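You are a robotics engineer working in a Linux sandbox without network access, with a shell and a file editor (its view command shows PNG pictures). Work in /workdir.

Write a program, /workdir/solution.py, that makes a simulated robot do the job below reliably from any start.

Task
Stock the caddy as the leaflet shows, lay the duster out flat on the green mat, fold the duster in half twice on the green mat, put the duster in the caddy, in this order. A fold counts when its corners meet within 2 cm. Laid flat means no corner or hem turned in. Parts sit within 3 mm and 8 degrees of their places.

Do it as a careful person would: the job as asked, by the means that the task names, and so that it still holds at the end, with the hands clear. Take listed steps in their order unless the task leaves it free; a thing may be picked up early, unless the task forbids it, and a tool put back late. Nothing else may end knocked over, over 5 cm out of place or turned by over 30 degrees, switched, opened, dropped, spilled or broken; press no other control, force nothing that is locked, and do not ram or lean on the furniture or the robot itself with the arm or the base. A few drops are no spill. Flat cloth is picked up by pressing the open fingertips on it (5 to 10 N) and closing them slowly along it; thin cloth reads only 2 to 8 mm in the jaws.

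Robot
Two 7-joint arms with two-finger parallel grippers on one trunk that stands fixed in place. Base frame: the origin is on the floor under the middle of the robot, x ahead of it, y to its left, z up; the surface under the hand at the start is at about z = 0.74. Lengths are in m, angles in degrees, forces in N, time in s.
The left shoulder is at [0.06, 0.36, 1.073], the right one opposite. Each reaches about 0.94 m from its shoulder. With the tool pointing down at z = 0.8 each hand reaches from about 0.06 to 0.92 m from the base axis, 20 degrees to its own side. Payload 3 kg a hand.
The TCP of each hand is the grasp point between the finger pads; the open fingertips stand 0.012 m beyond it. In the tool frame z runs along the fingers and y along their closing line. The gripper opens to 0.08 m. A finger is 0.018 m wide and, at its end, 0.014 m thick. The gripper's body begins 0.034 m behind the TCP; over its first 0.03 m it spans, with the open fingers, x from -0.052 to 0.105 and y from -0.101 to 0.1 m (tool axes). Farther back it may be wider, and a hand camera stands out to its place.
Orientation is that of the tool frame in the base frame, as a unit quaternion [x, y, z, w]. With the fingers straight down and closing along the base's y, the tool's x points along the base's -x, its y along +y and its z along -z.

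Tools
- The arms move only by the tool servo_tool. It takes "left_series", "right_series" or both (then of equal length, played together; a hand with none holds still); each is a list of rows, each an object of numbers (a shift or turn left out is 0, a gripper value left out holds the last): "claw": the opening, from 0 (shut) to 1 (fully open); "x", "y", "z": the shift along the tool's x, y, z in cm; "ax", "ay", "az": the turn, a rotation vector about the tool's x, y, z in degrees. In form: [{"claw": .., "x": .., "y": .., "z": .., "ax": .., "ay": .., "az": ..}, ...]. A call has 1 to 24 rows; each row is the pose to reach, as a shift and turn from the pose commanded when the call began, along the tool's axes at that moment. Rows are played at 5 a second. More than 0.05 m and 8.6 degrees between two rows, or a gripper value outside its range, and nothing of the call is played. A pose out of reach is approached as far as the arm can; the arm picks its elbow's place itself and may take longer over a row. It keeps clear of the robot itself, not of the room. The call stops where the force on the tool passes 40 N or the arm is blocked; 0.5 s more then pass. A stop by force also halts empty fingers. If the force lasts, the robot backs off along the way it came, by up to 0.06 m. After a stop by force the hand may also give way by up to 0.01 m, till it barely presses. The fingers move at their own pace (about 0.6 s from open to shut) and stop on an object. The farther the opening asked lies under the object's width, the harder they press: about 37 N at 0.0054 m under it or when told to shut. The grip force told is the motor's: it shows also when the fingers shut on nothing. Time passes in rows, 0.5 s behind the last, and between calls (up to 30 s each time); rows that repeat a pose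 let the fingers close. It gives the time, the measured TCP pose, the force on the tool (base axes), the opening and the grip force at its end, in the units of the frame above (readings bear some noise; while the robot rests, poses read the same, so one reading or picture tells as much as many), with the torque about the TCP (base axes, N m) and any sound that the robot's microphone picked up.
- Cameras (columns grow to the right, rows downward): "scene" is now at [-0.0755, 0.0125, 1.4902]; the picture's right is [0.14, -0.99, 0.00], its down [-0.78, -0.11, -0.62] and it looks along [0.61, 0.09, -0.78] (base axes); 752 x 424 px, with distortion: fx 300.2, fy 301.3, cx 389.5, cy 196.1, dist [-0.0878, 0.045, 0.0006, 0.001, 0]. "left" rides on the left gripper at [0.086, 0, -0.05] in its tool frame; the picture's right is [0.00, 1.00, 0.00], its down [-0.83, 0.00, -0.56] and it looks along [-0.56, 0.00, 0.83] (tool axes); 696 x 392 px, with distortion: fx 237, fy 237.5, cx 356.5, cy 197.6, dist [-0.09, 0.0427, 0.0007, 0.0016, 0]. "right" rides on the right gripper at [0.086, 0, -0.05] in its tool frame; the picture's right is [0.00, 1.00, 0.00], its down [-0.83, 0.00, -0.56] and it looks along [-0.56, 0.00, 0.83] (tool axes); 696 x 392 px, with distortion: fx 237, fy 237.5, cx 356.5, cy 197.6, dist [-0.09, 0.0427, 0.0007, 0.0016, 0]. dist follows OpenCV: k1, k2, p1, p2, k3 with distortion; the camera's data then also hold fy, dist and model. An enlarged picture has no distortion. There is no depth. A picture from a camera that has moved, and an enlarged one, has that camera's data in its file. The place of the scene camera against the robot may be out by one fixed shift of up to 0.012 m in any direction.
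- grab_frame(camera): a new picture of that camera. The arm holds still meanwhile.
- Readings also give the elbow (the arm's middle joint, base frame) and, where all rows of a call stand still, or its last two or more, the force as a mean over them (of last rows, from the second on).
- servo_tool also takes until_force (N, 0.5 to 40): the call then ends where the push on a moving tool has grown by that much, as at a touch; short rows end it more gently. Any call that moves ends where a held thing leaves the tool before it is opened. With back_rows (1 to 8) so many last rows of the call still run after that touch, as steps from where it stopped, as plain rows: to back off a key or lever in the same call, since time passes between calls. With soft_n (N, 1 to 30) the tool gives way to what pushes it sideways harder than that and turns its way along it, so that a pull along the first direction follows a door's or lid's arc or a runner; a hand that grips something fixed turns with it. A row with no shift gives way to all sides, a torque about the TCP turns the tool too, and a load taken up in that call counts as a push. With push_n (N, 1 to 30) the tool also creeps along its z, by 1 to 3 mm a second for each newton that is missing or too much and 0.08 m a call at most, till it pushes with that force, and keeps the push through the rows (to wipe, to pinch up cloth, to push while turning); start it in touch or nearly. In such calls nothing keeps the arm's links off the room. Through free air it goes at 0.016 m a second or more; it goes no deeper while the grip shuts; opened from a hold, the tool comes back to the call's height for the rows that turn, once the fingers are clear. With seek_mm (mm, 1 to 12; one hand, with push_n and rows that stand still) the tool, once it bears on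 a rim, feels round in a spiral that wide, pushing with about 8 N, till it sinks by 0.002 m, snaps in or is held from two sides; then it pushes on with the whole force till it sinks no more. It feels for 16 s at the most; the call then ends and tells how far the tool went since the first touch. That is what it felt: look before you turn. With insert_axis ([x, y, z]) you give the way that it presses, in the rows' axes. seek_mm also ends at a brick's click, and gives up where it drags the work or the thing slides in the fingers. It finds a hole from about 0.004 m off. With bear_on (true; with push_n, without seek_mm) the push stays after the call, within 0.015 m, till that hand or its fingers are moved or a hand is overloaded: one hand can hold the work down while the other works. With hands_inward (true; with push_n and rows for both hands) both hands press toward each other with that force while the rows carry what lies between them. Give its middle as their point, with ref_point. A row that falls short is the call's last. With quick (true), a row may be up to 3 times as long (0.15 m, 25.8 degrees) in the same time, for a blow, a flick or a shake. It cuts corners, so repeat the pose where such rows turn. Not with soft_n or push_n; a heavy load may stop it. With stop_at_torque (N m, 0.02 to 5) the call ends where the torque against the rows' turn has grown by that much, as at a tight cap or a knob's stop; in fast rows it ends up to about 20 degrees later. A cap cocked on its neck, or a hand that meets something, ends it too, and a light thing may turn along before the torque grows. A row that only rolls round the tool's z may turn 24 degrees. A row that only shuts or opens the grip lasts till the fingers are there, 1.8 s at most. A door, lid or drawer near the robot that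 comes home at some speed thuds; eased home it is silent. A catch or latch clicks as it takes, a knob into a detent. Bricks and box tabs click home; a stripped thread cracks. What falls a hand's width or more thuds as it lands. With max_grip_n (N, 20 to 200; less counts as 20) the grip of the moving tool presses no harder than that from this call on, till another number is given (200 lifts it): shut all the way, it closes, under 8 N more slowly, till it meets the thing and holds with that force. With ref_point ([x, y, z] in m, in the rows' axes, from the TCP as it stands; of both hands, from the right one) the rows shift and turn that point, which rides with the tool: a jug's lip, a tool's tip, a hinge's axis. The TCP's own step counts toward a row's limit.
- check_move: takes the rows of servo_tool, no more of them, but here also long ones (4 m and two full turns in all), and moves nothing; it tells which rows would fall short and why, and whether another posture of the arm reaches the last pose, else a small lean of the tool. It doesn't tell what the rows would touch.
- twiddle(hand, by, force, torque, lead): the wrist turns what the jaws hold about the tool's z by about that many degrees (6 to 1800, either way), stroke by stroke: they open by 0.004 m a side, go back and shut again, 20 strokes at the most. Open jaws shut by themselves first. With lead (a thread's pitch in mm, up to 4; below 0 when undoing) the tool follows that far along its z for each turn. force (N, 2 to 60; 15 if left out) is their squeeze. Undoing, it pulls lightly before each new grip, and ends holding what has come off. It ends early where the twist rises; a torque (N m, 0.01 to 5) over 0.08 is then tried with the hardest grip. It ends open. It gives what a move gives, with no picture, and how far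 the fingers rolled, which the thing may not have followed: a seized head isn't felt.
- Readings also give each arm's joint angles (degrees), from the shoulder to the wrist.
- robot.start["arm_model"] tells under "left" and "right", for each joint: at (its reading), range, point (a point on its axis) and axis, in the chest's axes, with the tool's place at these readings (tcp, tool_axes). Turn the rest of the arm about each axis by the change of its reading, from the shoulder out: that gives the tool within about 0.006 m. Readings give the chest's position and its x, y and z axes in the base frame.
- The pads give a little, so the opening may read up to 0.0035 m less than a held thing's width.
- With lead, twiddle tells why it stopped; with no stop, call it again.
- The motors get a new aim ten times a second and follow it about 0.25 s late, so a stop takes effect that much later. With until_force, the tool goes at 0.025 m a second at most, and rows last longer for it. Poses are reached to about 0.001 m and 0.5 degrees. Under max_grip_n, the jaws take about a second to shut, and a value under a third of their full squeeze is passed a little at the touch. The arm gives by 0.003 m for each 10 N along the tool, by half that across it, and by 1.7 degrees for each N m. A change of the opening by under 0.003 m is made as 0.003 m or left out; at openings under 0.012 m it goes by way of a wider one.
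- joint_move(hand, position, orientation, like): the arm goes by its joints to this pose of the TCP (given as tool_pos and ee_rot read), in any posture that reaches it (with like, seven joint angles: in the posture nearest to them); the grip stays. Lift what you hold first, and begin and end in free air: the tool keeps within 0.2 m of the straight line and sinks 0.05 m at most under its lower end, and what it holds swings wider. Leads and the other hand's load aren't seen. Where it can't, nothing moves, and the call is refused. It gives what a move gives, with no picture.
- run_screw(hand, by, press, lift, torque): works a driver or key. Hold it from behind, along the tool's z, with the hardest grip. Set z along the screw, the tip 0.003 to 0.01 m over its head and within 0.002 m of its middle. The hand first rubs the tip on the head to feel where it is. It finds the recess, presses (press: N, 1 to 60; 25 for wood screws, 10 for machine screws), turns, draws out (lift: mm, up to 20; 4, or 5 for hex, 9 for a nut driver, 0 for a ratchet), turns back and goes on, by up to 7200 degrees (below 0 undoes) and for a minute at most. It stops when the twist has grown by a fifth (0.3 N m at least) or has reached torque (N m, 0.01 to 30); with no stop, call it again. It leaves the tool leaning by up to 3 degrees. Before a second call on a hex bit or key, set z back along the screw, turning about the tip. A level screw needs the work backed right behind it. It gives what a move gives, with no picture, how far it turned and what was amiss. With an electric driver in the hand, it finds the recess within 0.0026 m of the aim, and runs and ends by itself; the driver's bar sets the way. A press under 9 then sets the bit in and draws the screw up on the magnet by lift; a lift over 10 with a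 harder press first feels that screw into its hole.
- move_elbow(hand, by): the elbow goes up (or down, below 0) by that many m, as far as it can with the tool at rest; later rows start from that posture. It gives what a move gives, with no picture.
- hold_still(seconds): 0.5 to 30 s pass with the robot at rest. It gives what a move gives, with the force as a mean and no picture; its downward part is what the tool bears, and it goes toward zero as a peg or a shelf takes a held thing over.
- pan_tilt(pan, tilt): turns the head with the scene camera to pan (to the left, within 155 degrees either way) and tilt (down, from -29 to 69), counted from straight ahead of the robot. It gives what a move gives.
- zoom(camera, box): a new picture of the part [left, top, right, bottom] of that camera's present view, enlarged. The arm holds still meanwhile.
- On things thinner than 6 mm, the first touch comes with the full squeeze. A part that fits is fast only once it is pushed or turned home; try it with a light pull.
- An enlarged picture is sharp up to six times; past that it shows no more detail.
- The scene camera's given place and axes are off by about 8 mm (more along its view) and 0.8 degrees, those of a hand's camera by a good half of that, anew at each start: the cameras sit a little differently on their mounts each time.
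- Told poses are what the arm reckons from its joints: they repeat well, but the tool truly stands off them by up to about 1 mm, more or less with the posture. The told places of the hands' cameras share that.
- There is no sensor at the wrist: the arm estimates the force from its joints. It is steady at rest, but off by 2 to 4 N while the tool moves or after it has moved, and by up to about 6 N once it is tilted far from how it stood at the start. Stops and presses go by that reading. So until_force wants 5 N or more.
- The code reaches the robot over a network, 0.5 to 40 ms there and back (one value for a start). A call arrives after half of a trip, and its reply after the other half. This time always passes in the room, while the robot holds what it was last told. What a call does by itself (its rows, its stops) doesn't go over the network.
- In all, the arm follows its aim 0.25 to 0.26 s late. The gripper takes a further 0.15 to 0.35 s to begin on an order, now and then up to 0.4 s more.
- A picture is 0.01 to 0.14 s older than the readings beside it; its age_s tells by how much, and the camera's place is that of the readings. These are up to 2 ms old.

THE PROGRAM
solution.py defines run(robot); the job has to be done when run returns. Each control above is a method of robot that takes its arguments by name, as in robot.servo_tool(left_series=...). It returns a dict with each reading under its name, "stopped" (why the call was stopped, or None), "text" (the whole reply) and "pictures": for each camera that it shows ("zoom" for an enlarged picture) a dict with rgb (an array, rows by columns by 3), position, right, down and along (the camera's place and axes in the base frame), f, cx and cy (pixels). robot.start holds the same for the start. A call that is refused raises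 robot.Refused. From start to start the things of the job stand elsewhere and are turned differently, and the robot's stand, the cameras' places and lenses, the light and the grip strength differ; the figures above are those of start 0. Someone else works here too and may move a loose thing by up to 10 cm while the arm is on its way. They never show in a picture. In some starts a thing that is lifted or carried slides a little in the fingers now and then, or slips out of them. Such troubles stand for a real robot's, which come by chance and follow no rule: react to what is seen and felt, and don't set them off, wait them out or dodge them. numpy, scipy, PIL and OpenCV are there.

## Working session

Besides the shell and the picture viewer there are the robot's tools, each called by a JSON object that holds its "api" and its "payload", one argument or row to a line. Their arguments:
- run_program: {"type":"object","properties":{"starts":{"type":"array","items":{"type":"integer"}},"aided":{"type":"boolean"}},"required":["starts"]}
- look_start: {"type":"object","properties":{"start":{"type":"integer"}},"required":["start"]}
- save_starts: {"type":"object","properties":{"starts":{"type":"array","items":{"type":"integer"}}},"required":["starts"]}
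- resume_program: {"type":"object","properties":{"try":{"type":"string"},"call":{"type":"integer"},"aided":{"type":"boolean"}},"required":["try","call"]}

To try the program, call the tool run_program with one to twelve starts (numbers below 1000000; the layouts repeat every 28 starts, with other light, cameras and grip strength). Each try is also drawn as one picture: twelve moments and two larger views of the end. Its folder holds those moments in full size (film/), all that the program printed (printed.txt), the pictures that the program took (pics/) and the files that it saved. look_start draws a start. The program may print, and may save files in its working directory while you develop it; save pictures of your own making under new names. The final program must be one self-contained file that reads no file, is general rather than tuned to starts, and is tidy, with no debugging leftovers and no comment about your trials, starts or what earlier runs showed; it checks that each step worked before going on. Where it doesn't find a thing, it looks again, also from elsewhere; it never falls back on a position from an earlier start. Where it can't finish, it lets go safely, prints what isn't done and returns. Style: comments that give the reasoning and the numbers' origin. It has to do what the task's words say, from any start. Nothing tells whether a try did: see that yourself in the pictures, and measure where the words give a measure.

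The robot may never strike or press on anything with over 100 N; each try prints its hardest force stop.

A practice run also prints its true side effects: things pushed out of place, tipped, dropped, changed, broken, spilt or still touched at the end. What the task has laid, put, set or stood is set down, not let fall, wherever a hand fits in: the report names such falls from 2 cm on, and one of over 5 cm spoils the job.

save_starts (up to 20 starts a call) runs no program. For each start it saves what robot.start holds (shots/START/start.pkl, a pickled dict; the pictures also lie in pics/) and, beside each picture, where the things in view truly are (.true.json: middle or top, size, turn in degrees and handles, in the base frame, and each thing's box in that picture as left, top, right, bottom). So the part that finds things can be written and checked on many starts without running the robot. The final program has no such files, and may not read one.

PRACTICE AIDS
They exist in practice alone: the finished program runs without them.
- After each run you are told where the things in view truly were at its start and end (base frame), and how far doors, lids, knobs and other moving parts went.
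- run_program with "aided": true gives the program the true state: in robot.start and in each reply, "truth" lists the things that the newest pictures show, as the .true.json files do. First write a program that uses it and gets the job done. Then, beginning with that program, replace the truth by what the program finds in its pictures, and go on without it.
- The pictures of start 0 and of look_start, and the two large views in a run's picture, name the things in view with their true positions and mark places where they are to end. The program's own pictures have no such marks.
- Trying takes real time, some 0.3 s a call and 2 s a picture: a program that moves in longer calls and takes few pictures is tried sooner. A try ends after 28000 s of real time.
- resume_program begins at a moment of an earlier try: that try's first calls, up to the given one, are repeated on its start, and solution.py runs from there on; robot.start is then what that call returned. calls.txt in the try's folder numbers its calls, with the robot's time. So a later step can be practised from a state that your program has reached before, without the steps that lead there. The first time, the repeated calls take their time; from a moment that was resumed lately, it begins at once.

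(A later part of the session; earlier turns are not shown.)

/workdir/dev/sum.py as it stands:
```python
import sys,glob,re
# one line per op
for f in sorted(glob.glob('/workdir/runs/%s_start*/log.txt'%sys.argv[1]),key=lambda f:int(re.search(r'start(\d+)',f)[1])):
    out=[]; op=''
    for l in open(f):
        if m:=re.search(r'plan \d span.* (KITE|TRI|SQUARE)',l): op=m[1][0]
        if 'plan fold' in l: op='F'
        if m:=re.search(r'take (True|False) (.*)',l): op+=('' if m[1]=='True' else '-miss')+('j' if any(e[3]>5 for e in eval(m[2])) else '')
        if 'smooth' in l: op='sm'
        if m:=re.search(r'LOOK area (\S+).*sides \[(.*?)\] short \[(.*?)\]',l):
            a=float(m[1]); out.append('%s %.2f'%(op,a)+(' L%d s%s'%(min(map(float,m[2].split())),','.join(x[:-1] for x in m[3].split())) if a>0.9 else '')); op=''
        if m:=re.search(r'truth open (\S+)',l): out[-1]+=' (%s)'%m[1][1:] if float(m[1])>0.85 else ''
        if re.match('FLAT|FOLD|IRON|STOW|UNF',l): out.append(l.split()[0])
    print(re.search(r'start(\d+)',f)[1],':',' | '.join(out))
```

{"api": "run_program", "payload": {
  "starts": [0,1,2,5,7,9,11,14,15,20,22,23],
  "aided": true
}}

```text
start 0: the program ran to its end; ended at 491 s after 224 calls; force stops 1, the hardest at 40 N; side effects: none; picture: runs/057_start0/film.png
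truly, at the start (base frame, m): graphite tube middle [0.495, 0.454, 0.767], turned -4.0 degrees; brass slide middle [0.368, 0.49, 0.77], turned 4.0 degrees; fret oil bottle middle [0.646, 0.491, 0.777], turned -171.0 degrees; string wax stick middle [0.29, 0.421, 0.774], turned -73.0 degrees; guitar polish bottle middle [0.616, 0.416, 0.785], turned 46.0 degrees; soundhole humidifier middle [0.541, 0.492, 0.777], turned 73.0 degrees; duster middle [0.69, -0.06, 0.756], its own corners [[0.599, -0.012, 0.75], [0.599, -0.071, 0.744], [0.789, -0.057, 0.741], [0.726, 0.032, 0.745]], 31% lying open; green mat top [0.437, 0.017, 0.742], turned 90.0 degrees; caddy top [0.422, 0.323, 0.746], turned 90.0 degrees; burnt valve middle [0.585, -0.322, 0.829], turned -90.0 degrees; thumb nut middle [0.585, -0.36, 0.886], turned -90.0 degrees; retainer bar middle [0.585, -0.36, 0.874], turned -90.0 degrees; pickup cover middle [0.417, 0.668, 0.751], turned -90.0 degrees; amplifier chassis middle [0.62, -0.36, 0.815], turned -90.0 degrees; burnt valve middle [0.585, -0.398, 0.829], turned -90.0 degrees; black coil middle [0.389, 0.968, 0.746], turned -90.0 degrees
truly, at the end (base frame, m): graphite tube middle [0.495, 0.454, 0.767], turned -4.0 degrees; brass slide middle [0.368, 0.49, 0.77], turned 4.0 degrees; fret oil bottle middle [0.646, 0.491, 0.777], turned -171.0 degrees; string wax stick middle [0.29, 0.421, 0.774], turned -73.0 degrees; guitar polish bottle middle [0.616, 0.416, 0.785], turned 46.0 degrees; soundhole humidifier middle [0.541, 0.492, 0.777], turned 73.0 degrees; duster middle [0.432, 0.277, 0.759], its own corners [[0.45, 0.184, 0.743], [0.481, 0.252, 0.753], [0.483, 0.254, 0.753], [0.455, 0.183, 0.744]], 27% lying open; green mat top [0.437, 0.017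, 0.742], turned 90.0 degrees; caddy top [0.422, 0.323, 0.746], turned 90.0 degrees; small pickup ring middle [0.487, -0.85, 0.757], turned 0.0 degrees; caddy middle [0.447, 0.323, 0.755], turned -90.0 degrees; parts board middle [0.567, -0.85, 0.749], turned -90.0 degrees; scrap tray middle [0.487, -0.635, 0.756], turned -90.0 degrees; leaflet middle [0.787, 0.287, 0.873], turned -90.0 degrees

start 1: the program ran to its end; ended at 547 s after 237 calls; force stops 0; side effects: none; picture: runs/057_start1/film.png
truly, at the start (base frame, m): graphite tube middle [0.34, 0.468, 0.767], turned 81.0 degrees; brass slide middle [0.287, 0.4, 0.77], turned -102.0 degrees; fret oil bottle middle [0.529, 0.477, 0.777], turned -50.0 degrees; string wax stick middle [0.43, 0.481, 0.774], turned 30.0 degrees; guitar polish bottle middle [0.617, 0.39, 0.785], turned 44.0 degrees; soundhole humidifier middle [0.582, 0.494, 0.777], turned -107.0 degrees; duster middle [0.75, -0.026, 0.756], its own corners [[0.706, 0.028, 0.741], [0.672, -0.032, 0.746], [0.851, -0.085, 0.741], [0.789, 0.06, 0.743]], 31% lying open; green mat top [0.437, 0.017, 0.742], turned 90.0 degrees; caddy top [0.422, 0.323, 0.746], turned 90.0 degrees; caddy middle [0.447, 0.323, 0.755], turned -90.0 degrees; pickup cover middle [0.417, 0.668, 0.751], turned -90.0 degrees; pole piece middle [0.547, 0.644, 0.76], turned -90.0 degrees; pole piece middle [0.547, 0.677, 0.76], turned -90.0 degrees; pole piece middle [0.597, 0.644, 0.76], turned -90.0 degrees; burnt valve middle [0.585, -0.322, 0.829], turned -90.0 degrees; pole piece middle [0.547, 0.71, 0.76], turned -90.0 degrees
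truly, at the end (base frame, m): graphite tube middle [0.34, 0.468, 0.767], turned 81.0 degrees; brass slide middle [0.287, 0.4, 0.77], turned -102.0 degrees; fret oil bottle middle [0.529, 0.477, 0.777], turned -50.0 degrees; string wax stick middle [0.43, 0.481, 0.774], turned 30.0 degrees; guitar polish bottle middle [0.617, 0.39, 0.785], turned 44.0 degrees; soundhole humidifier middle [0.582, 0.494, 0.777], turned -107.0 degrees; duster middle [0.422, 0.314, 0.752], its own corners [[0.365, 0.25, 0.765], [0.376, 0.252, 0.757], [0.371, 0.252, 0.747], [0.391, 0.26, 0.755]], 24% lying open; green mat top [0.437, 0.017, 0.742], turned 90.0 degrees; caddy top [0.422, 0.323, 0.746], turned 90.0 degrees; small pickup ring middle [0.487, -0.85, 0.757], turned 0.0 degrees; caddy middle [0.447, 0.323, 0.755], turned -90.0 degrees; parts board middle [0.567, -0.85, 0.749], turned -90.0 degrees; pole piece middle [0.547, 0.644, 0.76], turned -90.0 degrees; pickup cover middle [0.417, 0.668, 0.751], turned -90.0 degrees; scrap tray middle [0.487, -0.635, 0.756], turned -90.0 degrees; pole piece middle [0.597, 0.644, 0.76], turned -90.0 degrees

start 2: the program ran to its end; ended at 518 s after 225 calls; force stops 0; side effects: none; picture: runs/057_start2/film.png
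truly, at the start (base frame, m): graphite tube middle [0.292, 0.54, 0.767], turned -44.0 degrees; brass slide middle [0.341, 0.575, 0.77], turned 46.0 degrees; fret oil bottle middle [0.555, 0.57, 0.777], turned -100.0 degrees; string wax stick middle [0.615, 0.42, 0.774], turned 86.0 degrees; guitar polish bottle middle [0.491, 0.599, 0.785], turned -91.0 degrees; soundhole humidifier middle [0.656, 0.535, 0.777], turned -101.0 degrees; duster middle [0.748, 0.074, 0.76], its own corners [[0.673, 0.127, 0.741], [0.677, 0.07, 0.744], [0.845, 0.007, 0.741], [0.813, 0.14, 0.743]], 29% lying open; green mat top [0.437, 0.117, 0.742], turned 90.0 degrees; caddy top [0.422, 0.423, 0.746], turned 90.0 degrees; caddy middle [0.447, 0.423, 0.755], turned -90.0 degrees; pickup cover middle [0.417, 0.768, 0.751], turned -90.0 degrees; pole piece middle [0.547, 0.744, 0.76], turned -90.0 degrees; pole piece middle [0.597, 0.744, 0.76], turned -90.0 degrees; pole piece middle [0.547, 0.777, 0.76], turned -90.0 degrees; burnt valve middle [0.585, -0.222, 0.829], turned -90.0 degrees; thumb nut middle [0.585, -0.26, 0.886], turned -90.0 degrees
truly, at the end (base frame, m): graphite tube middle [0.292, 0.54, 0.767], turned -44.0 degrees; brass slide middle [0.341, 0.575, 0.77], turned 46.0 degrees; fret oil bottle middle [0.555, 0.57, 0.777], turned -100.0 degrees; string wax stick middle [0.615, 0.42, 0.774], turned 86.0 degrees; guitar polish bottle middle [0.491, 0.599, 0.785], turned -91.0 degrees; soundhole humidifier middle [0.656, 0.535, 0.777], turned -101.0 degrees; duster middle [0.417, 0.406, 0.751], its own corners [[0.478, 0.344, 0.756], [0.469, 0.357, 0.758], [0.474, 0.34, 0.747], [0.479, 0.363, 0.747]], 25% lying open; green mat top [0.437, 0.117, 0.742], turned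 90.0 degrees; caddy top [0.422, 0.423, 0.746], turned 90.0 degrees; caddy middle [0.447, 0.423, 0.755], turned -90.0 degrees; small pickup ring middle [0.487, -0.75, 0.757], turned 0.0 degrees; parts board middle [0.567, -0.75, 0.749], turned -90.0 degrees; leaflet middle [0.789, 0.393, 0.873], turned -92.0 degrees

start 5: the program ran to its end; ended at 484 s after 217 calls; force stops 1, the hardest at 40 N; side effects: none; picture: runs/057_start5/film.png
truly, at the start (base frame, m): graphite tube middle [0.637, 0.48, 0.767], turned -71.0 degrees; brass slide middle [0.49, 0.474, 0.77], turned -140.0 degrees; fret oil bottle middle [0.626, 0.355, 0.777], turned 111.0 degrees; string wax stick middle [0.275, 0.37, 0.774], turned 50.0 degrees; guitar polish bottle middle [0.411, 0.468, 0.785], turned -171.0 degrees; soundhole humidifier middle [0.637, 0.427, 0.777], turned -179.0 degrees; duster middle [0.684, -0.017, 0.754], its own corners [[0.626, 0.032, 0.741], [0.588, -0.039, 0.751], [0.789, -0.014, 0.741], [0.694, 0.076, 0.743]], 34% lying open; green mat top [0.437, 0.017, 0.742], turned 90.0 degrees; caddy top [0.422, 0.323, 0.746], turned 90.0 degrees; pickup cover middle [0.417, 0.668, 0.751], turned -90.0 degrees; black coil middle [0.389, 0.968, 0.746], turned -90.0 degrees; pole piece middle [0.547, 0.743, 0.76], turned -90.0 degrees; pole piece middle [0.547, 0.71, 0.76], turned -90.0 degrees; pole piece middle [0.547, 0.677, 0.76], turned -90.0 degrees; leaflet middle [0.793, 0.302, 0.873], turned -90.0 degrees; pole piece middle [0.547, 0.644, 0.76], turned -90.0 degrees
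truly, at the end (base frame, m): graphite tube middle [0.637, 0.48, 0.767], turned -71.0 degrees; brass slide middle [0.49, 0.474, 0.77], turned -140.0 degrees; fret oil bottle middle [0.626, 0.355, 0.777], turned 111.0 degrees; string wax stick middle [0.275, 0.37, 0.774], turned 50.0 degrees; guitar polish bottle middle [0.411, 0.468, 0.785], turned -171.0 degrees; soundhole humidifier middle [0.637, 0.427, 0.777], turned -179.0 degrees; duster middle [0.418, 0.315, 0.752], its own corners [[0.471, 0.261, 0.753], [0.489, 0.267, 0.757], [0.48, 0.256, 0.761], [0.468, 0.258, 0.749]], 26% lying open; green mat top [0.437, 0.017, 0.742], turned 90.0 degrees; caddy top [0.422, 0.323, 0.746], turned 90.0 degrees; small pickup ring middle [0.487, -0.85, 0.757], turned 0.0 degrees; caddy middle [0.447, 0.323, 0.755], turned -90.0 degrees; parts board middle [0.567, -0.85, 0.749], turned -90.0 degrees; pole piece middle [0.547, 0.644, 0.76], turned -90.0 degrees; pickup cover middle [0.417, 0.668, 0.751], turned -90.0 degrees; scrap tray middle [0.487, -0.635, 0.756], turned -90.0 degrees; pole piece middle [0.597, 0.644, 0.76], turned -90.0 degrees

start 7: the program ran to its end; ended at 747 s after 315 calls; force stops 1, the hardest at 40 N; side effects: none; picture: runs/057_start7/film.png
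truly, at the start (base frame, m): graphite tube middle [0.416, 0.451, 0.767], turned 87.0 degrees; brass slide middle [0.343, 0.46, 0.77], turned 114.0 degrees; fret oil bottle middle [0.488, 0.495, 0.777], turned -86.0 degrees; string wax stick middle [0.54, 0.474, 0.774], turned 119.0 degrees; guitar polish bottle middle [0.399, 0.494, 0.785], turned -89.0 degrees; soundhole humidifier middle [0.616, 0.476, 0.777], turned -87.0 degrees; duster middle [0.778, -0.019, 0.756], its own corners [[0.716, 0.052, 0.743], [0.693, -0.016, 0.745], [0.875, -0.045, 0.741], [0.8, 0.076, 0.742]], 33% lying open; green mat top [0.487, 0.017, 0.742], turned 90.0 degrees; caddy top [0.472, 0.323, 0.746], turned 90.0 degrees; pickup cover middle [0.467, 0.668, 0.751], turned -90.0 degrees; pole piece middle [0.597, 0.644, 0.76], turned -90.0 degrees; pole piece middle [0.597, 0.677, 0.76], turned -90.0 degrees; caddy middle [0.497, 0.323, 0.755], turned -90.0 degrees; pole piece middle [0.647, 0.644, 0.76], turned -90.0 degrees; pole piece middle [0.597, 0.71, 0.76], turned -90.0 degrees; pole piece middle [0.647, 0.677, 0.76], turned -90.0 degrees
truly, at the end (base frame, m): graphite tube middle [0.416, 0.451, 0.767], turned 87.0 degrees; brass slide middle [0.343, 0.46, 0.77], turned 114.0 degrees; fret oil bottle middle [0.488, 0.495, 0.777], turned -86.0 degrees; string wax stick middle [0.54, 0.474, 0.774], turned 119.0 degrees; guitar polish bottle middle [0.399, 0.494, 0.785], turned -89.0 degrees; soundhole humidifier middle [0.616, 0.476, 0.777], turned -87.0 degrees; duster middle [0.473, 0.306, 0.75], its own corners [[0.523, 0.255, 0.769], [0.531, 0.251, 0.747], [0.534, 0.251, 0.759], [0.528, 0.253, 0.766]], 25% lying open; green mat top [0.487, 0.017, 0.742], turned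 90.0 degrees; caddy top [0.472, 0.323, 0.746], turned 90.0 degrees; caddy middle [0.497, 0.323, 0.755], turned -90.0 degrees; small pickup ring middle [0.537, -0.85, 0.757], turned 0.0 degrees; parts board middle [0.617, -0.85, 0.749], turned -90.0 degrees; leaflet middle [0.833, 0.287, 0.873], turned -89.0 degrees; scrap tray middle [0.537, -0.635, 0.756], turned -90.0 degrees

start 9: the program ran to its end; ended at 447 s after 202 calls; force stops 2, the hardest at 40 N; side effects: none; picture: runs/057_start9/film.png
truly, at the start (base frame, m): graphite tube middle [0.325, 0.472, 0.767], turned -47.0 degrees; brass slide middle [0.285, 0.327, 0.77], turned 140.0 degrees; fret oil bottle middle [0.392, 0.514, 0.777], turned -164.0 degrees; string wax stick middle [0.55, 0.465, 0.774], turned -121.0 degrees; guitar polish bottle middle [0.605, 0.498, 0.785], turned -97.0 degrees; soundhole humidifier middle [0.627, 0.339, 0.777], turned -127.0 degrees; duster middle [0.694, 0.008, 0.755], its own corners [[0.612, 0.078, 0.755], [0.611, 0.015, 0.746], [0.778, -0.025, 0.741], [0.695, 0.099, 0.749]], 33% lying open; green mat top [0.437, 0.017, 0.742], turned 90.0 degrees; caddy top [0.422, 0.323, 0.746], turned 90.0 degrees; caddy middle [0.447, 0.323, 0.755], turned -90.0 degrees; pole piece middle [0.547, 0.644, 0.76], turned -90.0 degrees; pole piece middle [0.597, 0.644, 0.76], turned -90.0 degrees; pickup cover middle [0.417, 0.668, 0.751], turned -90.0 degrees; pole piece middle [0.547, 0.677, 0.76], turned -90.0 degrees; pole piece middle [0.597, 0.677, 0.76], turned -90.0 degrees; pole piece middle [0.547, 0.71, 0.76], turned -90.0 degrees
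truly, at the end (base frame, m): graphite tube middle [0.325, 0.472, 0.767], turned -47.0 degrees; brass slide middle [0.285, 0.327, 0.77], turned 140.0 degrees; fret oil bottle middle [0.392, 0.514, 0.777], turned -164.0 degrees; string wax stick middle [0.55, 0.465, 0.774], turned -121.0 degrees; guitar polish bottle middle [0.605, 0.498, 0.785], turned -97.0 degrees; soundhole humidifier middle [0.627, 0.339, 0.777], turned -127.0 degrees; duster middle [0.42, 0.325, 0.75], its own corners [[0.48, 0.26, 0.747], [0.48, 0.263, 0.747], [0.473, 0.26, 0.752], [0.474, 0.275, 0.762]], 25% lying open; green mat top [0.437, 0.017, 0.742], turned 90.0 degrees; caddy top [0.422, 0.323, 0.746], turned 90.0 degrees; small pickup ring middle [0.487, -0.85, 0.757], turned 0.0 degrees; caddy middle [0.447, 0.323, 0.755], turned -90.0 degrees; parts board middle [0.567, -0.85, 0.749], turned -90.0 degrees; scrap tray middle [0.487, -0.635, 0.756], turned -90.0 degrees; leaflet middle [0.788, 0.31, 0.873], turned -90.0 degrees

start 11: the program ran to its end; ended at 495 s after 216 calls; force stops 0; side effects: none; picture: runs/057_start11/film.png
truly, at the start (base frame, m): graphite tube middle [0.457, 0.592, 0.767], turned 80.0 degrees; brass slide middle [0.348, 0.562, 0.77], turned -138.0 degrees; fret oil bottle middle [0.286, 0.496, 0.777], turned 31.0 degrees; string wax stick middle [0.522, 0.576, 0.774], turned 78.0 degrees; guitar polish bottle middle [0.612, 0.502, 0.785], turned 2.0 degrees; soundhole humidifier middle [0.592, 0.591, 0.777], turned 84.0 degrees; duster middle [0.734, 0.07, 0.756], its own corners [[0.685, 0.096, 0.741], [0.635, 0.05, 0.753], [0.829, 0.048, 0.743], [0.755, 0.165, 0.742]], 34% lying open; green mat top [0.437, 0.117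, 0.742], turned 90.0 degrees; caddy top [0.422, 0.423, 0.746], turned 90.0 degrees; caddy middle [0.447, 0.423, 0.755], turned -90.0 degrees; burnt valve middle [0.585, -0.222, 0.829], turned -90.0 degrees; thumb nut middle [0.585, -0.26, 0.886], turned -90.0 degrees; retainer bar middle [0.585, -0.26, 0.874], turned -90.0 degrees; pickup cover middle [0.417, 0.768, 0.751], turned -90.0 degrees; pole piece middle [0.547, 0.744, 0.76], turned -90.0 degrees; burnt valve middle [0.585, -0.298, 0.829], turned -90.0 degrees
truly, at the end (base frame, m): graphite tube middle [0.457, 0.592, 0.767], turned 80.0 degrees; brass slide middle [0.348, 0.562, 0.77], turned -138.0 degrees; fret oil bottle middle [0.286, 0.496, 0.777], turned 31.0 degrees; string wax stick middle [0.522, 0.576, 0.774], turned 78.0 degrees; guitar polish bottle middle [0.612, 0.502, 0.785], turned 2.0 degrees; soundhole humidifier middle [0.592, 0.591, 0.777], turned 84.0 degrees; duster middle [0.418, 0.413, 0.751], its own corners [[0.488, 0.371, 0.752], [0.472, 0.353, 0.763], [0.468, 0.357, 0.773], [0.469, 0.36, 0.755]], 25% lying open; green mat top [0.437, 0.117, 0.742], turned 90.0 degrees; caddy top [0.422, 0.423, 0.746], turned 90.0 degrees; caddy middle [0.447, 0.423, 0.755], turned -90.0 degrees; small pickup ring middle [0.487, -0.75, 0.757], turned 0.0 degrees; parts board middle [0.567, -0.75, 0.749], turned -90.0 degrees; leaflet middle [0.792, 0.404, 0.873], turned -90.0 degrees

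start 14: the program ran to its end; ended at 490 s after 214 calls; force stops 0; side effects: none; picture: runs/057_start14/film.png
truly, at the start (base frame, m): graphite tube middle [0.66, 0.592, 0.767], turned -173.0 degrees; brass slide middle [0.458, 0.623, 0.77], turned -165.0 degrees; fret oil bottle middle [0.521, 0.616, 0.777], turned 9.0 degrees; string wax stick middle [0.66, 0.635, 0.774], turned -116.0 degrees; guitar polish bottle middle [0.664, 0.446, 0.785], turned -166.0 degrees; soundhole humidifier middle [0.707, 0.603, 0.777], turned 29.0 degrees; duster middle [0.775, 0.093, 0.754], its own corners [[0.725, 0.155, 0.741], [0.673, 0.104, 0.752], [0.881, 0.059, 0.741], [0.804, 0.184, 0.742]], 36% lying open; green mat top [0.487, 0.167, 0.742], turned 90.0 degrees; caddy top [0.472, 0.473, 0.746], turned 90.0 degrees; thumb nut middle [0.635, -0.21, 0.886], turned -90.0 degrees; burnt valve middle [0.635, -0.172, 0.829], turned -90.0 degrees; retainer bar middle [0.635, -0.21, 0.874], turned -90.0 degrees; burnt valve middle [0.635, -0.248, 0.829], turned -90.0 degrees; pickup cover middle [0.467, 0.818, 0.751], turned -90.0 degrees; amplifier chassis middle [0.67, -0.21, 0.815], turned -90.0 degrees
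truly, at the end (base frame, m): graphite tube middle [0.66, 0.592, 0.767], turned -173.0 degrees; brass slide middle [0.458, 0.623, 0.77], turned -165.0 degrees; fret oil bottle middle [0.521, 0.616, 0.777], turned 9.0 degrees; string wax stick middle [0.66, 0.635, 0.774], turned -116.0 degrees; guitar polish bottle middle [0.664, 0.446, 0.785], turned -166.0 degrees; soundhole humidifier middle [0.707, 0.603, 0.777], turned 29.0 degrees; duster middle [0.474, 0.476, 0.752], its own corners [[0.417, 0.417, 0.747], [0.416, 0.424, 0.753], [0.421, 0.418, 0.751], [0.431, 0.405, 0.756]], 24% lying open; green mat top [0.487, 0.167, 0.742], turned 90.0 degrees; caddy top [0.472, 0.473, 0.746], turned 90.0 degrees; caddy middle [0.497, 0.473, 0.755], turned -90.0 degrees; small pickup ring middle [0.537, -0.7, 0.757], turned 0.0 degrees; leaflet middle [0.841, 0.46, 0.873], turned -90.0 degrees; parts board middle [0.617, -0.7, 0.749], turned -90.0 degrees

start 15: the program ran to its end; ended at 558 s after 232 calls; force stops 0; side effects: none; picture: runs/057_start15/film.png
truly, at the start (base frame, m): graphite tube middle [0.338, 0.555, 0.767], turned -62.0 degrees; brass slide middle [0.554, 0.639, 0.77], turned 101.0 degrees; fret oil bottle middle [0.416, 0.612, 0.777], turned -14.0 degrees; string wax stick middle [0.702, 0.552, 0.774], turned 74.0 degrees; guitar polish bottle middle [0.604, 0.636, 0.785], turned 71.0 degrees; soundhole humidifier middle [0.68, 0.453, 0.777], turned 178.0 degrees; duster middle [0.795, 0.123, 0.756], its own corners [[0.753, 0.192, 0.741], [0.712, 0.139, 0.75], [0.892, 0.085, 0.741], [0.846, 0.201, 0.744]], 30% lying open; green mat top [0.487, 0.167, 0.742], turned 90.0 degrees; caddy top [0.472, 0.473, 0.746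], turned 90.0 degrees; caddy middle [0.497, 0.473, 0.755], turned -90.0 degrees; pickup cover middle [0.467, 0.818, 0.751], turned -90.0 degrees; pole piece middle [0.597, 0.794, 0.76], turned -90.0 degrees; thumb nut middle [0.635, -0.21, 0.886], turned -90.0 degrees; burnt valve middle [0.635, -0.172, 0.829], turned -90.0 degrees; retainer bar middle [0.635, -0.21, 0.874], turned -90.0 degrees; pole piece middle [0.597, 0.827, 0.76], turned -90.0 degrees
truly, at the end (base frame, m): graphite tube middle [0.338, 0.555, 0.767], turned -62.0 degrees; brass slide middle [0.554, 0.639, 0.77], turned 101.0 degrees; fret oil bottle middle [0.416, 0.612, 0.777], turned -14.0 degrees; string wax stick middle [0.702, 0.552, 0.774], turned 74.0 degrees; guitar polish bottle middle [0.604, 0.636, 0.785], turned 71.0 degrees; soundhole humidifier middle [0.68, 0.453, 0.777], turned 178.0 degrees; duster middle [0.45, 0.175, 0.745], its own corners [[0.408, 0.317, 0.743], [0.363, 0.076, 0.751], [0.544, 0.03, 0.743], [0.561, 0.265, 0.75]], 78% lying open; green mat top [0.487, 0.167, 0.742], turned 90.0 degrees; caddy top [0.472, 0.473, 0.746], turned 90.0 degrees; small pickup ring middle [0.537, -0.7, 0.757], turned 0.0 degrees; caddy middle [0.497, 0.473, 0.755], turned -90.0 degrees; parts board middle [0.617, -0.7, 0.749], turned -90.0 degrees
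not flat

start 20: the program ran to its end; ended at 460 s after 211 calls; force stops 0; side effects: none; picture: runs/057_start20/film.png
truly, at the start (base frame, m): graphite tube middle [0.635, 0.532, 0.767], turned 176.0 degrees; brass slide middle [0.371, 0.584, 0.77], turned 89.0 degrees; fret oil bottle middle [0.437, 0.58, 0.777], turned -27.0 degrees; string wax stick middle [0.308, 0.571, 0.774], turned 111.0 degrees; guitar polish bottle middle [0.531, 0.57, 0.785], turned 85.0 degrees; soundhole humidifier middle [0.644, 0.583, 0.777], turned 3.0 degrees; duster middle [0.72, 0.078, 0.755], its own corners [[0.651, 0.129, 0.744], [0.623, 0.054, 0.747], [0.816, 0.08, 0.742], [0.71, 0.166, 0.743]], 33% lying open; green mat top [0.437, 0.117, 0.742], turned 90.0 degrees; caddy top [0.422, 0.423, 0.746], turned 90.0 degrees; caddy middle [0.447, 0.423, 0.755], turned -90.0 degrees; pole piece middle [0.547, 0.744, 0.76], turned -90.0 degrees; pickup cover middle [0.417, 0.768, 0.751], turned -90.0 degrees; burnt valve middle [0.585, -0.222, 0.829], turned -90.0 degrees; pole piece middle [0.597, 0.744, 0.76], turned -90.0 degrees; pole piece middle [0.547, 0.777, 0.76], turned -90.0 degrees; thumb nut middle [0.585, -0.26, 0.886], turned -90.0 degrees
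truly, at the end (base frame, m): graphite tube middle [0.635, 0.532, 0.767], turned 176.0 degrees; brass slide middle [0.371, 0.584, 0.77], turned 89.0 degrees; fret oil bottle middle [0.437, 0.58, 0.777], turned -27.0 degrees; string wax stick middle [0.308, 0.571, 0.774], turned 111.0 degrees; guitar polish bottle middle [0.531, 0.57, 0.785], turned 85.0 degrees; soundhole humidifier middle [0.644, 0.583, 0.777], turned 3.0 degrees; duster middle [0.436, 0.421, 0.754], its own corners [[0.513, 0.395, 0.747], [0.498, 0.393, 0.759], [0.457, 0.392, 0.759], [0.483, 0.376, 0.783]], 24% lying open; green mat top [0.437, 0.117, 0.742], turned 90.0 degrees; caddy top [0.422, 0.423, 0.746], turned 90.0 degrees; caddy middle [0.447, 0.423, 0.755], turned -90.0 degrees; small pickup ring middle [0.487, -0.75, 0.757], turned 0.0 degrees; parts board middle [0.567, -0.75, 0.749], turned -90.0 degrees; leaflet middle [0.798, 0.389, 0.873], turned -90.0 degrees

start 22: the program ran to its end; ended at 701 s after 299 calls; force stops 3, the hardest at 40 N; side effects: none; picture: runs/057_start22/film.png
truly, at the start (base frame, m): graphite tube middle [0.371, 0.568, 0.767], turned 91.0 degrees; brass slide middle [0.277, 0.425, 0.77], turned 64.0 degrees; fret oil bottle middle [0.598, 0.585, 0.777], turned -131.0 degrees; string wax stick middle [0.466, 0.588, 0.774], turned 28.0 degrees; guitar polish bottle middle [0.537, 0.612, 0.785], turned -114.0 degrees; soundhole humidifier middle [0.629, 0.486, 0.777], turned 129.0 degrees; duster middle [0.738, 0.061, 0.756], its own corners [[0.652, 0.095, 0.741], [0.655, 0.021, 0.75], [0.819, 0.094, 0.741], [0.759, 0.147, 0.742]], 28% lying open; green mat top [0.437, 0.117, 0.742], turned 90.0 degrees; caddy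 top [0.422, 0.423, 0.746], turned 90.0 degrees; caddy middle [0.447, 0.423, 0.755], turned -90.0 degrees; pickup cover middle [0.417, 0.768, 0.751], turned -90.0 degrees; pole piece middle [0.547, 0.744, 0.76], turned -90.0 degrees; burnt valve middle [0.585, -0.222, 0.829], turned -90.0 degrees; pole piece middle [0.547, 0.777, 0.76], turned -90.0 degrees; thumb nut middle [0.585, -0.26, 0.886], turned -90.0 degrees; leaflet middle [0.78, 0.403, 0.873], turned -94.0 degrees
truly, at the end (base frame, m): graphite tube middle [0.371, 0.568, 0.767], turned 91.0 degrees; brass slide middle [0.277, 0.425, 0.77], turned 64.0 degrees; fret oil bottle middle [0.598, 0.585, 0.777], turned -131.0 degrees; string wax stick middle [0.466, 0.588, 0.774], turned 28.0 degrees; guitar polish bottle middle [0.537, 0.612, 0.785], turned -114.0 degrees; soundhole humidifier middle [0.629, 0.486, 0.777], turned 129.0 degrees; duster middle [0.428, 0.413, 0.751], its own corners [[0.494, 0.382, 0.77], [0.496, 0.366, 0.753], [0.49, 0.351, 0.758], [0.484, 0.36, 0.75]], 26% lying open; green mat top [0.437, 0.117, 0.742], turned 90.0 degrees; caddy top [0.422, 0.423, 0.746], turned 90.0 degrees; caddy middle [0.447, 0.423, 0.755], turned -90.0 degrees; small pickup ring middle [0.487, -0.75, 0.757], turned 0.0 degrees; parts board middle [0.567, -0.75, 0.749], turned -90.0 degrees; leaflet middle [0.78, 0.403, 0.873], turned -94.0 degrees

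start 23: the program ran to its end; ended at 599 s after 238 calls; force stops 6, the hardest at 41 N; side effects: none; picture: runs/057_start23/film.png
truly, at the start (base frame, m): graphite tube middle [0.289, 0.598, 0.767], turned -177.0 degrees; brass slide middle [0.329, 0.693, 0.77], turned 158.0 degrees; fret oil bottle middle [0.489, 0.727, 0.777], turned 28.0 degrees; string wax stick middle [0.622, 0.563, 0.774], turned -96.0 degrees; guitar polish bottle middle [0.629, 0.677, 0.785], turned -176.0 degrees; soundhole humidifier middle [0.606, 0.618, 0.777], turned -70.0 degrees; duster middle [0.696, 0.164, 0.755], its own corners [[0.643, 0.24, 0.741], [0.604, 0.177, 0.747], [0.795, 0.106, 0.741], [0.738, 0.237, 0.742]], 29% lying open; green mat top [0.437, 0.217, 0.742], turned 90.0 degrees; caddy top [0.422, 0.523, 0.746], turned 90.0 degrees; thumb nut middle [0.585, -0.16, 0.886], turned -90.0 degrees; retainer bar middle [0.585, -0.16, 0.874], turned -90.0 degrees; burnt valve middle [0.585, -0.122, 0.829], turned -90.0 degrees; burnt valve middle [0.585, -0.198, 0.829], turned -90.0 degrees; amplifier chassis middle [0.62, -0.16, 0.815], turned -90.0 degrees; pickup cover middle [0.417, 0.868, 0.751], turned -90.0 degrees
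truly, at the end (base frame, m): fret oil bottle middle [0.489, 0.727, 0.777], turned 28.0 degrees; string wax stick middle [0.622, 0.563, 0.774], turned -96.0 degrees; guitar polish bottle middle [0.629, 0.677, 0.785], turned -176.0 degrees; soundhole humidifier middle [0.606, 0.618, 0.777], turned -70.0 degrees; duster middle [0.444, 0.186, 0.751], its own corners [[0.503, 0.135, 0.744], [0.572, 0.251, 0.743], [0.509, 0.127, 0.743], [0.27, 0.166, 0.755]], 41% lying open; green mat top [0.437, 0.217, 0.742], turned 90.0 degrees; caddy top [0.422, 0.523, 0.746], turned 90.0 degrees; thumb nut middle [0.585, -0.16, 0.886], turned -90.0 degrees; retainer bar middle [0.585, -0.16, 0.874], turned -90.0 degrees; burnt valve middle [0.585, -0.122, 0.829], turned -90.0 degrees; burnt valve middle [0.585, -0.198, 0.829], turned -90.0 degrees; small pickup ring middle [0.487, -0.65, 0.757], turned 0.0 degrees; amplifier chassis middle [0.62, -0.16, 0.815], turned -90.0 degrees; parts board middle [0.567, -0.65, 0.749], turned -90.0 degrees
not flat
```

```bash
cd /workdir; python3 dev/sum.py 057; for s in 0 1 2 5 7 9 11 14 20 22; do echo "-- $s $(grep VARIANT runs/057_start$s/log.txt)"; grep -B1 -E "^(FLAT|FOLD1|FOLD2|STOWED)" runs/057_start$s/log.txt | grep -v '^--' | paste - - | cut -c9-200; done; python3 dev/zv.py 210 -4: 057_start{0,1,2,5,7,9,11,14,20,22}
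```

```text
0 :  0.33 | K-missj 0.33 | K-missj 0.34 | K 0.67 | T 0.56 | S 1.03 L253 s1,11,1,6 (.99) | S 1.04 L252 s5,1,4,5 (.0) | FLAT | F 0.53 | FOLD1 | F 0.26 | FOLD2 | j 0.29 | STOWED
1 :  0.32 | K 0.48 | T 0.46 | S 0.44 | S 0.86 | S 1.01 L250 s5,8,1,12 (.95) | FLAT | Fj 0.51 | FOLD1 | F 0.26 | FOLD2 | j 0.26 | STOWED
2 :  0.29 | K 0.38 | T-missj 0.36 | T 0.49 | S 0.90 | S 0.96 L239 s3,12,9,3 (.92) | FLAT | F 0.51 | FOLD1 | F 0.26 | FOLD2 | j 0.27 | STOWED
5 :  0.34 | K 0.53 | Tj 0.53 | S-missj 0.52 | S 1.04 L253 s5,5,5,6 (.98) | S 1.04 L251 s4,6,4,4 (.0) | FLAT | F 0.52 | FOLD1 | F 0.28 | FOLD2 |  0.28 | STOWED
7 :  0.34 | K 0.48 | T 0.49 | S 0.36 | Sj 0.40 | K 0.48 | T 0.56 | S 0.89 | Sj 1.02 L247 s5,2,16,2 (.97) | FLAT | F 0.52 | FOLD1 | F 0.26 | FOLD2 | j 0.27 | STOWED
9 :  0.34 | K 0.41 | S 0.48 | S 0.76 | S 1.02 L251 s8,3,6,5 (.97) | FLAT | F 0.50 | FOLD1 | F 0.26 | FOLD2 | j 0.27 | STOWED
11 :  0.35 | K 0.56 | T-missj 0.56 | T 0.56 | S 1.02 L250 s2,5,1,10 (.97) | S 1.03 L252 s4,4,10,2 (.98) | FLAT | F 0.51 | FOLD1 | Fj 0.27 | FOLD2 | j 0.27 | STOWED
14 :  0.38 | K 0.55 | T 0.52 | S-missj 0.53 | S 1.02 L250 s6,4,8,4 (.97) | S 1.03 L252 s4,2,4,5 (.98) | FLAT | Fj 0.52 | FOLD1 | Fj 0.27 | FOLD2 | j 0.26 | STOWED
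15 :  0.30 | Kj 0.44 | Tj 0.46 | S 0.38 | S 0.37 | K 0.40 | T 0.48 | S 0.37 | S 0.81 | UNFINISHED
20 :  0.34 | K 0.55 | T 0.49 | S-missj 0.47 | S 1.02 L249 s8,1,2,2 (.96) | S 0.99 L240 s5,5,1,32 (.93) | FLAT | Fj 0.46 | FOLD1 | F 0.24 | FOLD2 |  0.25 | STOWED
22 :  0.28 | Kj 0.48 | T 0.56 | S 1.04 L253 s3,6,4,3 (.99) | S 0.40 | S 0.34 | S 0.96 L236 s8,4,6,5 (.91) | S 1.00 L242 s4,4,0,8 (.94) | FLAT | F-missj 1.02 L248 s3,5,1,6 (.96) | F 0.50 | FOLD1 | F 0.27 | FOLD2 | j 0.27 | STOWED
23 :  0.30 | Kj 0.50 | T 0.51 | K 0.50 | T 0.51 | S-missj 0.49 | Sj 0.47 | S 0.48 | K 0.43 | UNFINISHED
-- 0 VARIANT 1 inset=0.024
truth open 1.0 top 0.014 [[-87, 146, 13], [-126, -101, 13], [123, -146, 3], [160, 100, 3]] gaps [250, 358, 253, 251, 350, 248]	FLAT 163
truth open 0.51 top 0.016 [[154, 108, 7], [112, -136, 9], [117, -146, 3], [155, 104, 3]] gaps [247, 256, 12, 5, 243, 252]	FOLD1 188 [ 0.9889 -0.1485]
truth open 0.25 top 0.021 [[155, 104, 6], [151, 96, 17], [151, 110, 18], [154, 101, 3]] gaps [14, 14, 14, 4, 15, 17]	FOLD2 203 [0.1622 0.9868]
truth open 0.27 top 0.043 [[15, 168, 3], [46, 236, 13], [48, 238, 13], [20, 167, 4]] gaps [75, 78, 2, 5, 74, 76]	STOWED 224
-- 1 VARIANT 1 inset=0.024
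truth open 0.95 top 0.017 [[141, 96, 17], [87, -138, 8], [-152, -91, 12], [-88, 136, 11]] gaps [240, 347, 243, 232, 324, 235]	FLAT 179
truth open 0.49 top 0.017 [[-111, 145, 3], [-156, -91, 17], [-157, -90, 4], [-81, 135, 9]] gaps [240, 239, 13, 32, 237, 237]	FOLD1 203 [-0.9788  0.2046]
truth open 0.24 top 0.034 [[-161, -95, 26], [-154, -93, 16], [-157, -90, 3], [-138, -97, 13]] gaps [12, 23, 13, 26, 16, 22]	FOLD2 221 [-0.2365 -0.9716]
truth open 0.24 top 0.033 [[-72, 233, 25], [-61, 235, 17], [-66, 235, 7], [-46, 243, 15]] gaps [13, 19, 11, 29, 17, 22]	STOWED 237
-- 2 VARIANT 1 inset=0.024
truth open 0.92 top 0.018 [[-147, -96, 3], [97, -130, 9], [142, 106, 3], [-89, 140, 3]] gaps [246, 351, 240, 242, 328, 233]	FLAT 162
truth open 0.49 top 0.027 [[99, -136, 27], [97, -130, 9], [142, 106, 3], [126, 111, 20]] gaps [19, 246, 240, 248, 242, 23]	FOLD1 191 [ 0.981  -0.1938]
truth open 0.25 top 0.033 [[158, 99, 19], [146, 94, 28], [143, 103, 2], [137, 108, 10]] gaps [15, 23, 27, 24, 24, 11]	FOLD2 206 [0.1564 0.9877]
truth open 0.25 top 0.030 [[42, 227, 16], [33, 240, 18], [38, 223, 7], [43, 246, 7]] gaps [15, 10, 20, 21, 16, 23]	STOWED 225
-- 5 VARIANT 0 inset=0.035
truth open 1.0 top 0.013 [[-76, 144, 3], [-121, -104, 13], [127, -145, 3], [172, 93, 1]] gaps [253, 353, 251, 254, 353, 242]	FLAT 149
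truth open 0.51 top 0.017 [[162, 94, 17], [116, -146, 16], [123, -146, 3], [170, 95, 2]] gaps [244, 243, 14, 17, 247, 245]	FOLD1 179 [ 0.9816 -0.1908]
truth open 0.27 top 0.032 [[168, 93, 11], [167, 104, 2], [165, 97, 32], [169, 92, 2]] gaps [14, 21, 30, 9, 12, 30]	FOLD2 198 [0.218  0.9759]
truth open 0.26 top 0.033 [[35, 242, 13], [53, 248, 17], [44, 237, 21], [32, 239, 9]] gaps [19, 13, 14, 5, 24, 17]	STOWED 217
-- 7 VARIANT 0 inset=0.035
truth open 0.97 top 0.013 [[116, -141, 3], [148, 95, 5], [-87, 143, 3], [-132, -96, 11]] gaps [238, 348, 239, 252, 339, 242]	FLAT 250
truth open 0.5 top 0.024 [[116, -137, 3], [140, 101, 3], [152, 99, 24], [117, -137, 3]] gaps [239, 239, 24, 1, 239, 239]	FOLD1 278 [ 0.9809 -0.1944]
truth open 0.25 top 0.033 [[143, 98, 33], [140, 100, 2], [151, 99, 21], [152, 94, 28]] gaps [31, 14, 21, 11, 29, 8]	FOLD2 296 [0.1638 0.9865]
truth open 0.25 top 0.029 [[36, 239, 29], [44, 235, 7], [47, 235, 19], [41, 237, 26]] gaps [23, 15, 12, 6, 19, 9]	STOWED 315
-- 9 VARIANT 1 inset=0.024
truth open 0.97 top 0.015 [[100, -157, 7], [-134, -98, 15], [-74, 148, 3], [167, 83, 1]] gaps [241, 351, 253, 248, 350, 249]	FLAT 143
truth open 0.49 top 0.032 [[99, -158, 5], [100, -151, 6], [147, 100, 18], [166, 86, 2]] gaps [7, 262, 255, 252, 245, 28]	FOLD1 168 [ 0.9668 -0.2557]
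truth open 0.25 top 0.040 [[99, -158, 3], [101, -154, 3], [93, -157, 10], [104, -150, 20]] gaps [4, 9, 11, 19, 17, 16]	FOLD2 183 [-0.1599 -0.9871]
truth open 0.25 top 0.038 [[44, 242, 7], [44, 245, 7], [37, 242, 12], [38, 257, 22]] gaps [2, 8, 9, 22, 20, 18]	STOWED 202
-- 11 VARIANT 0 inset=0.035
truth open 0.98 top 0.015 [[-101, 129, 7], [-129, -116, 14], [116, -146, 3], [146, 91, 11]] gaps [247, 350, 246, 249, 344, 239]	FLAT 155
truth open 0.5 top 0.021 [[140, 100, 21], [120, -139, 6], [116, -147, 3], [143, 93, 11]] gaps [240, 248, 9, 12, 233, 241]	FOLD1 181 [ 0.9883 -0.1526]
truth open 0.26 top 0.037 [[140, 105, 19], [148, 88, 30], [141, 82, 37], [143, 93, 11]] gaps [21, 29, 11, 14, 20, 28]	FOLD2 197 [0.1083 0.9941]
truth open 0.25 top 0.033 [[52, 252, 12], [36, 234, 23], [32, 238, 33], [33, 241, 15]] gaps [26, 32, 11, 22, 11, 18]	STOWED 216
-- 14 VARIANT 1 inset=0.024
truth open 0.98 top 0.016 [[-121, -99, 3], [129, -115, 11], [137, 137, 13], [-113, 146, 3]] gaps [250, 349, 252, 245, 355, 250]	FLAT 154
truth open 0.5 top 0.017 [[-121, -99, 3], [-120, -99, 13], [-100, 152, 8], [-113, 148, 3]] gaps [10, 251, 251, 247, 247, 14]	FOLD1 178 [-0.9992  0.0411]
truth open 0.25 top 0.023 [[-122, -95, 3], [-123, -95, 9], [-119, -100, 8], [-119, -112, 14]] gaps [6, 7, 6, 20, 18, 13]	FOLD2 196 [-0.0704 -0.9975]
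truth open 0.24 top 0.026 [[-70, 249, 7], [-71, 256, 13], [-66, 250, 11], [-56, 237, 16]] gaps [9, 5, 8, 20, 24, 17]	STOWED 214
-- 20 VARIANT 0 inset=0.035
truth open 0.93 top 0.017 [[143, 111, 3], [-55, 82, 14], [-140, -107, 13], [110, -133, 8]] gaps [200, 356, 206, 246, 271, 251]	FLAT 151
truth open 0.45 top 0.019 [[150, 111, 3], [142, 75, 14], [59, -127, 14], [105, -133, 8]] gaps [38, 254, 218, 247, 211, 46]	FOLD1 177 [ 0.9808 -0.1949]
truth open 0.23 top 0.053 [[147, 108, 3], [142, 91, 15], [122, 61, 18], [115, 84, 53]] gaps [21, 54, 35, 64, 47, 42]	FOLD2 192 [0.0967 0.9953]
truth open 0.24 top 0.043 [[77, 278, 7], [62, 276, 19], [21, 275, 19], [47, 259, 43]] gaps [19, 57, 41, 50, 33, 38]	STOWED 211
-- 22 VARIANT 0 inset=0.035
truth open 0.94 top 0.014 [[162, 78, 4], [-81, 128, 13], [-140, -101, 3], [105, -155, 8]] gaps [248, 351, 236, 240, 338, 249]	FLAT 218
truth open 0.48 top 0.024 [[152, 85, 6], [141, 86, 24], [99, -153, 21], [95, -151, 8]] gaps [21, 244, 242, 243, 242, 13]	FOLD1 265 [ 0.9831 -0.1832]
truth open 0.26 top 0.034 [[105, -139, 31], [103, -155, 12], [98, -161, 16], [95, -152, 6]] gaps [25, 27, 8, 30, 10, 13]	FOLD2 280 [-0.182  -0.9833]
truth open 0.26 top 0.030 [[57, 265, 30], [59, 249, 13], [53, 234, 18], [47, 243, 10]] gaps [23, 33, 16, 31, 13, 13]	STOWED 299
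```

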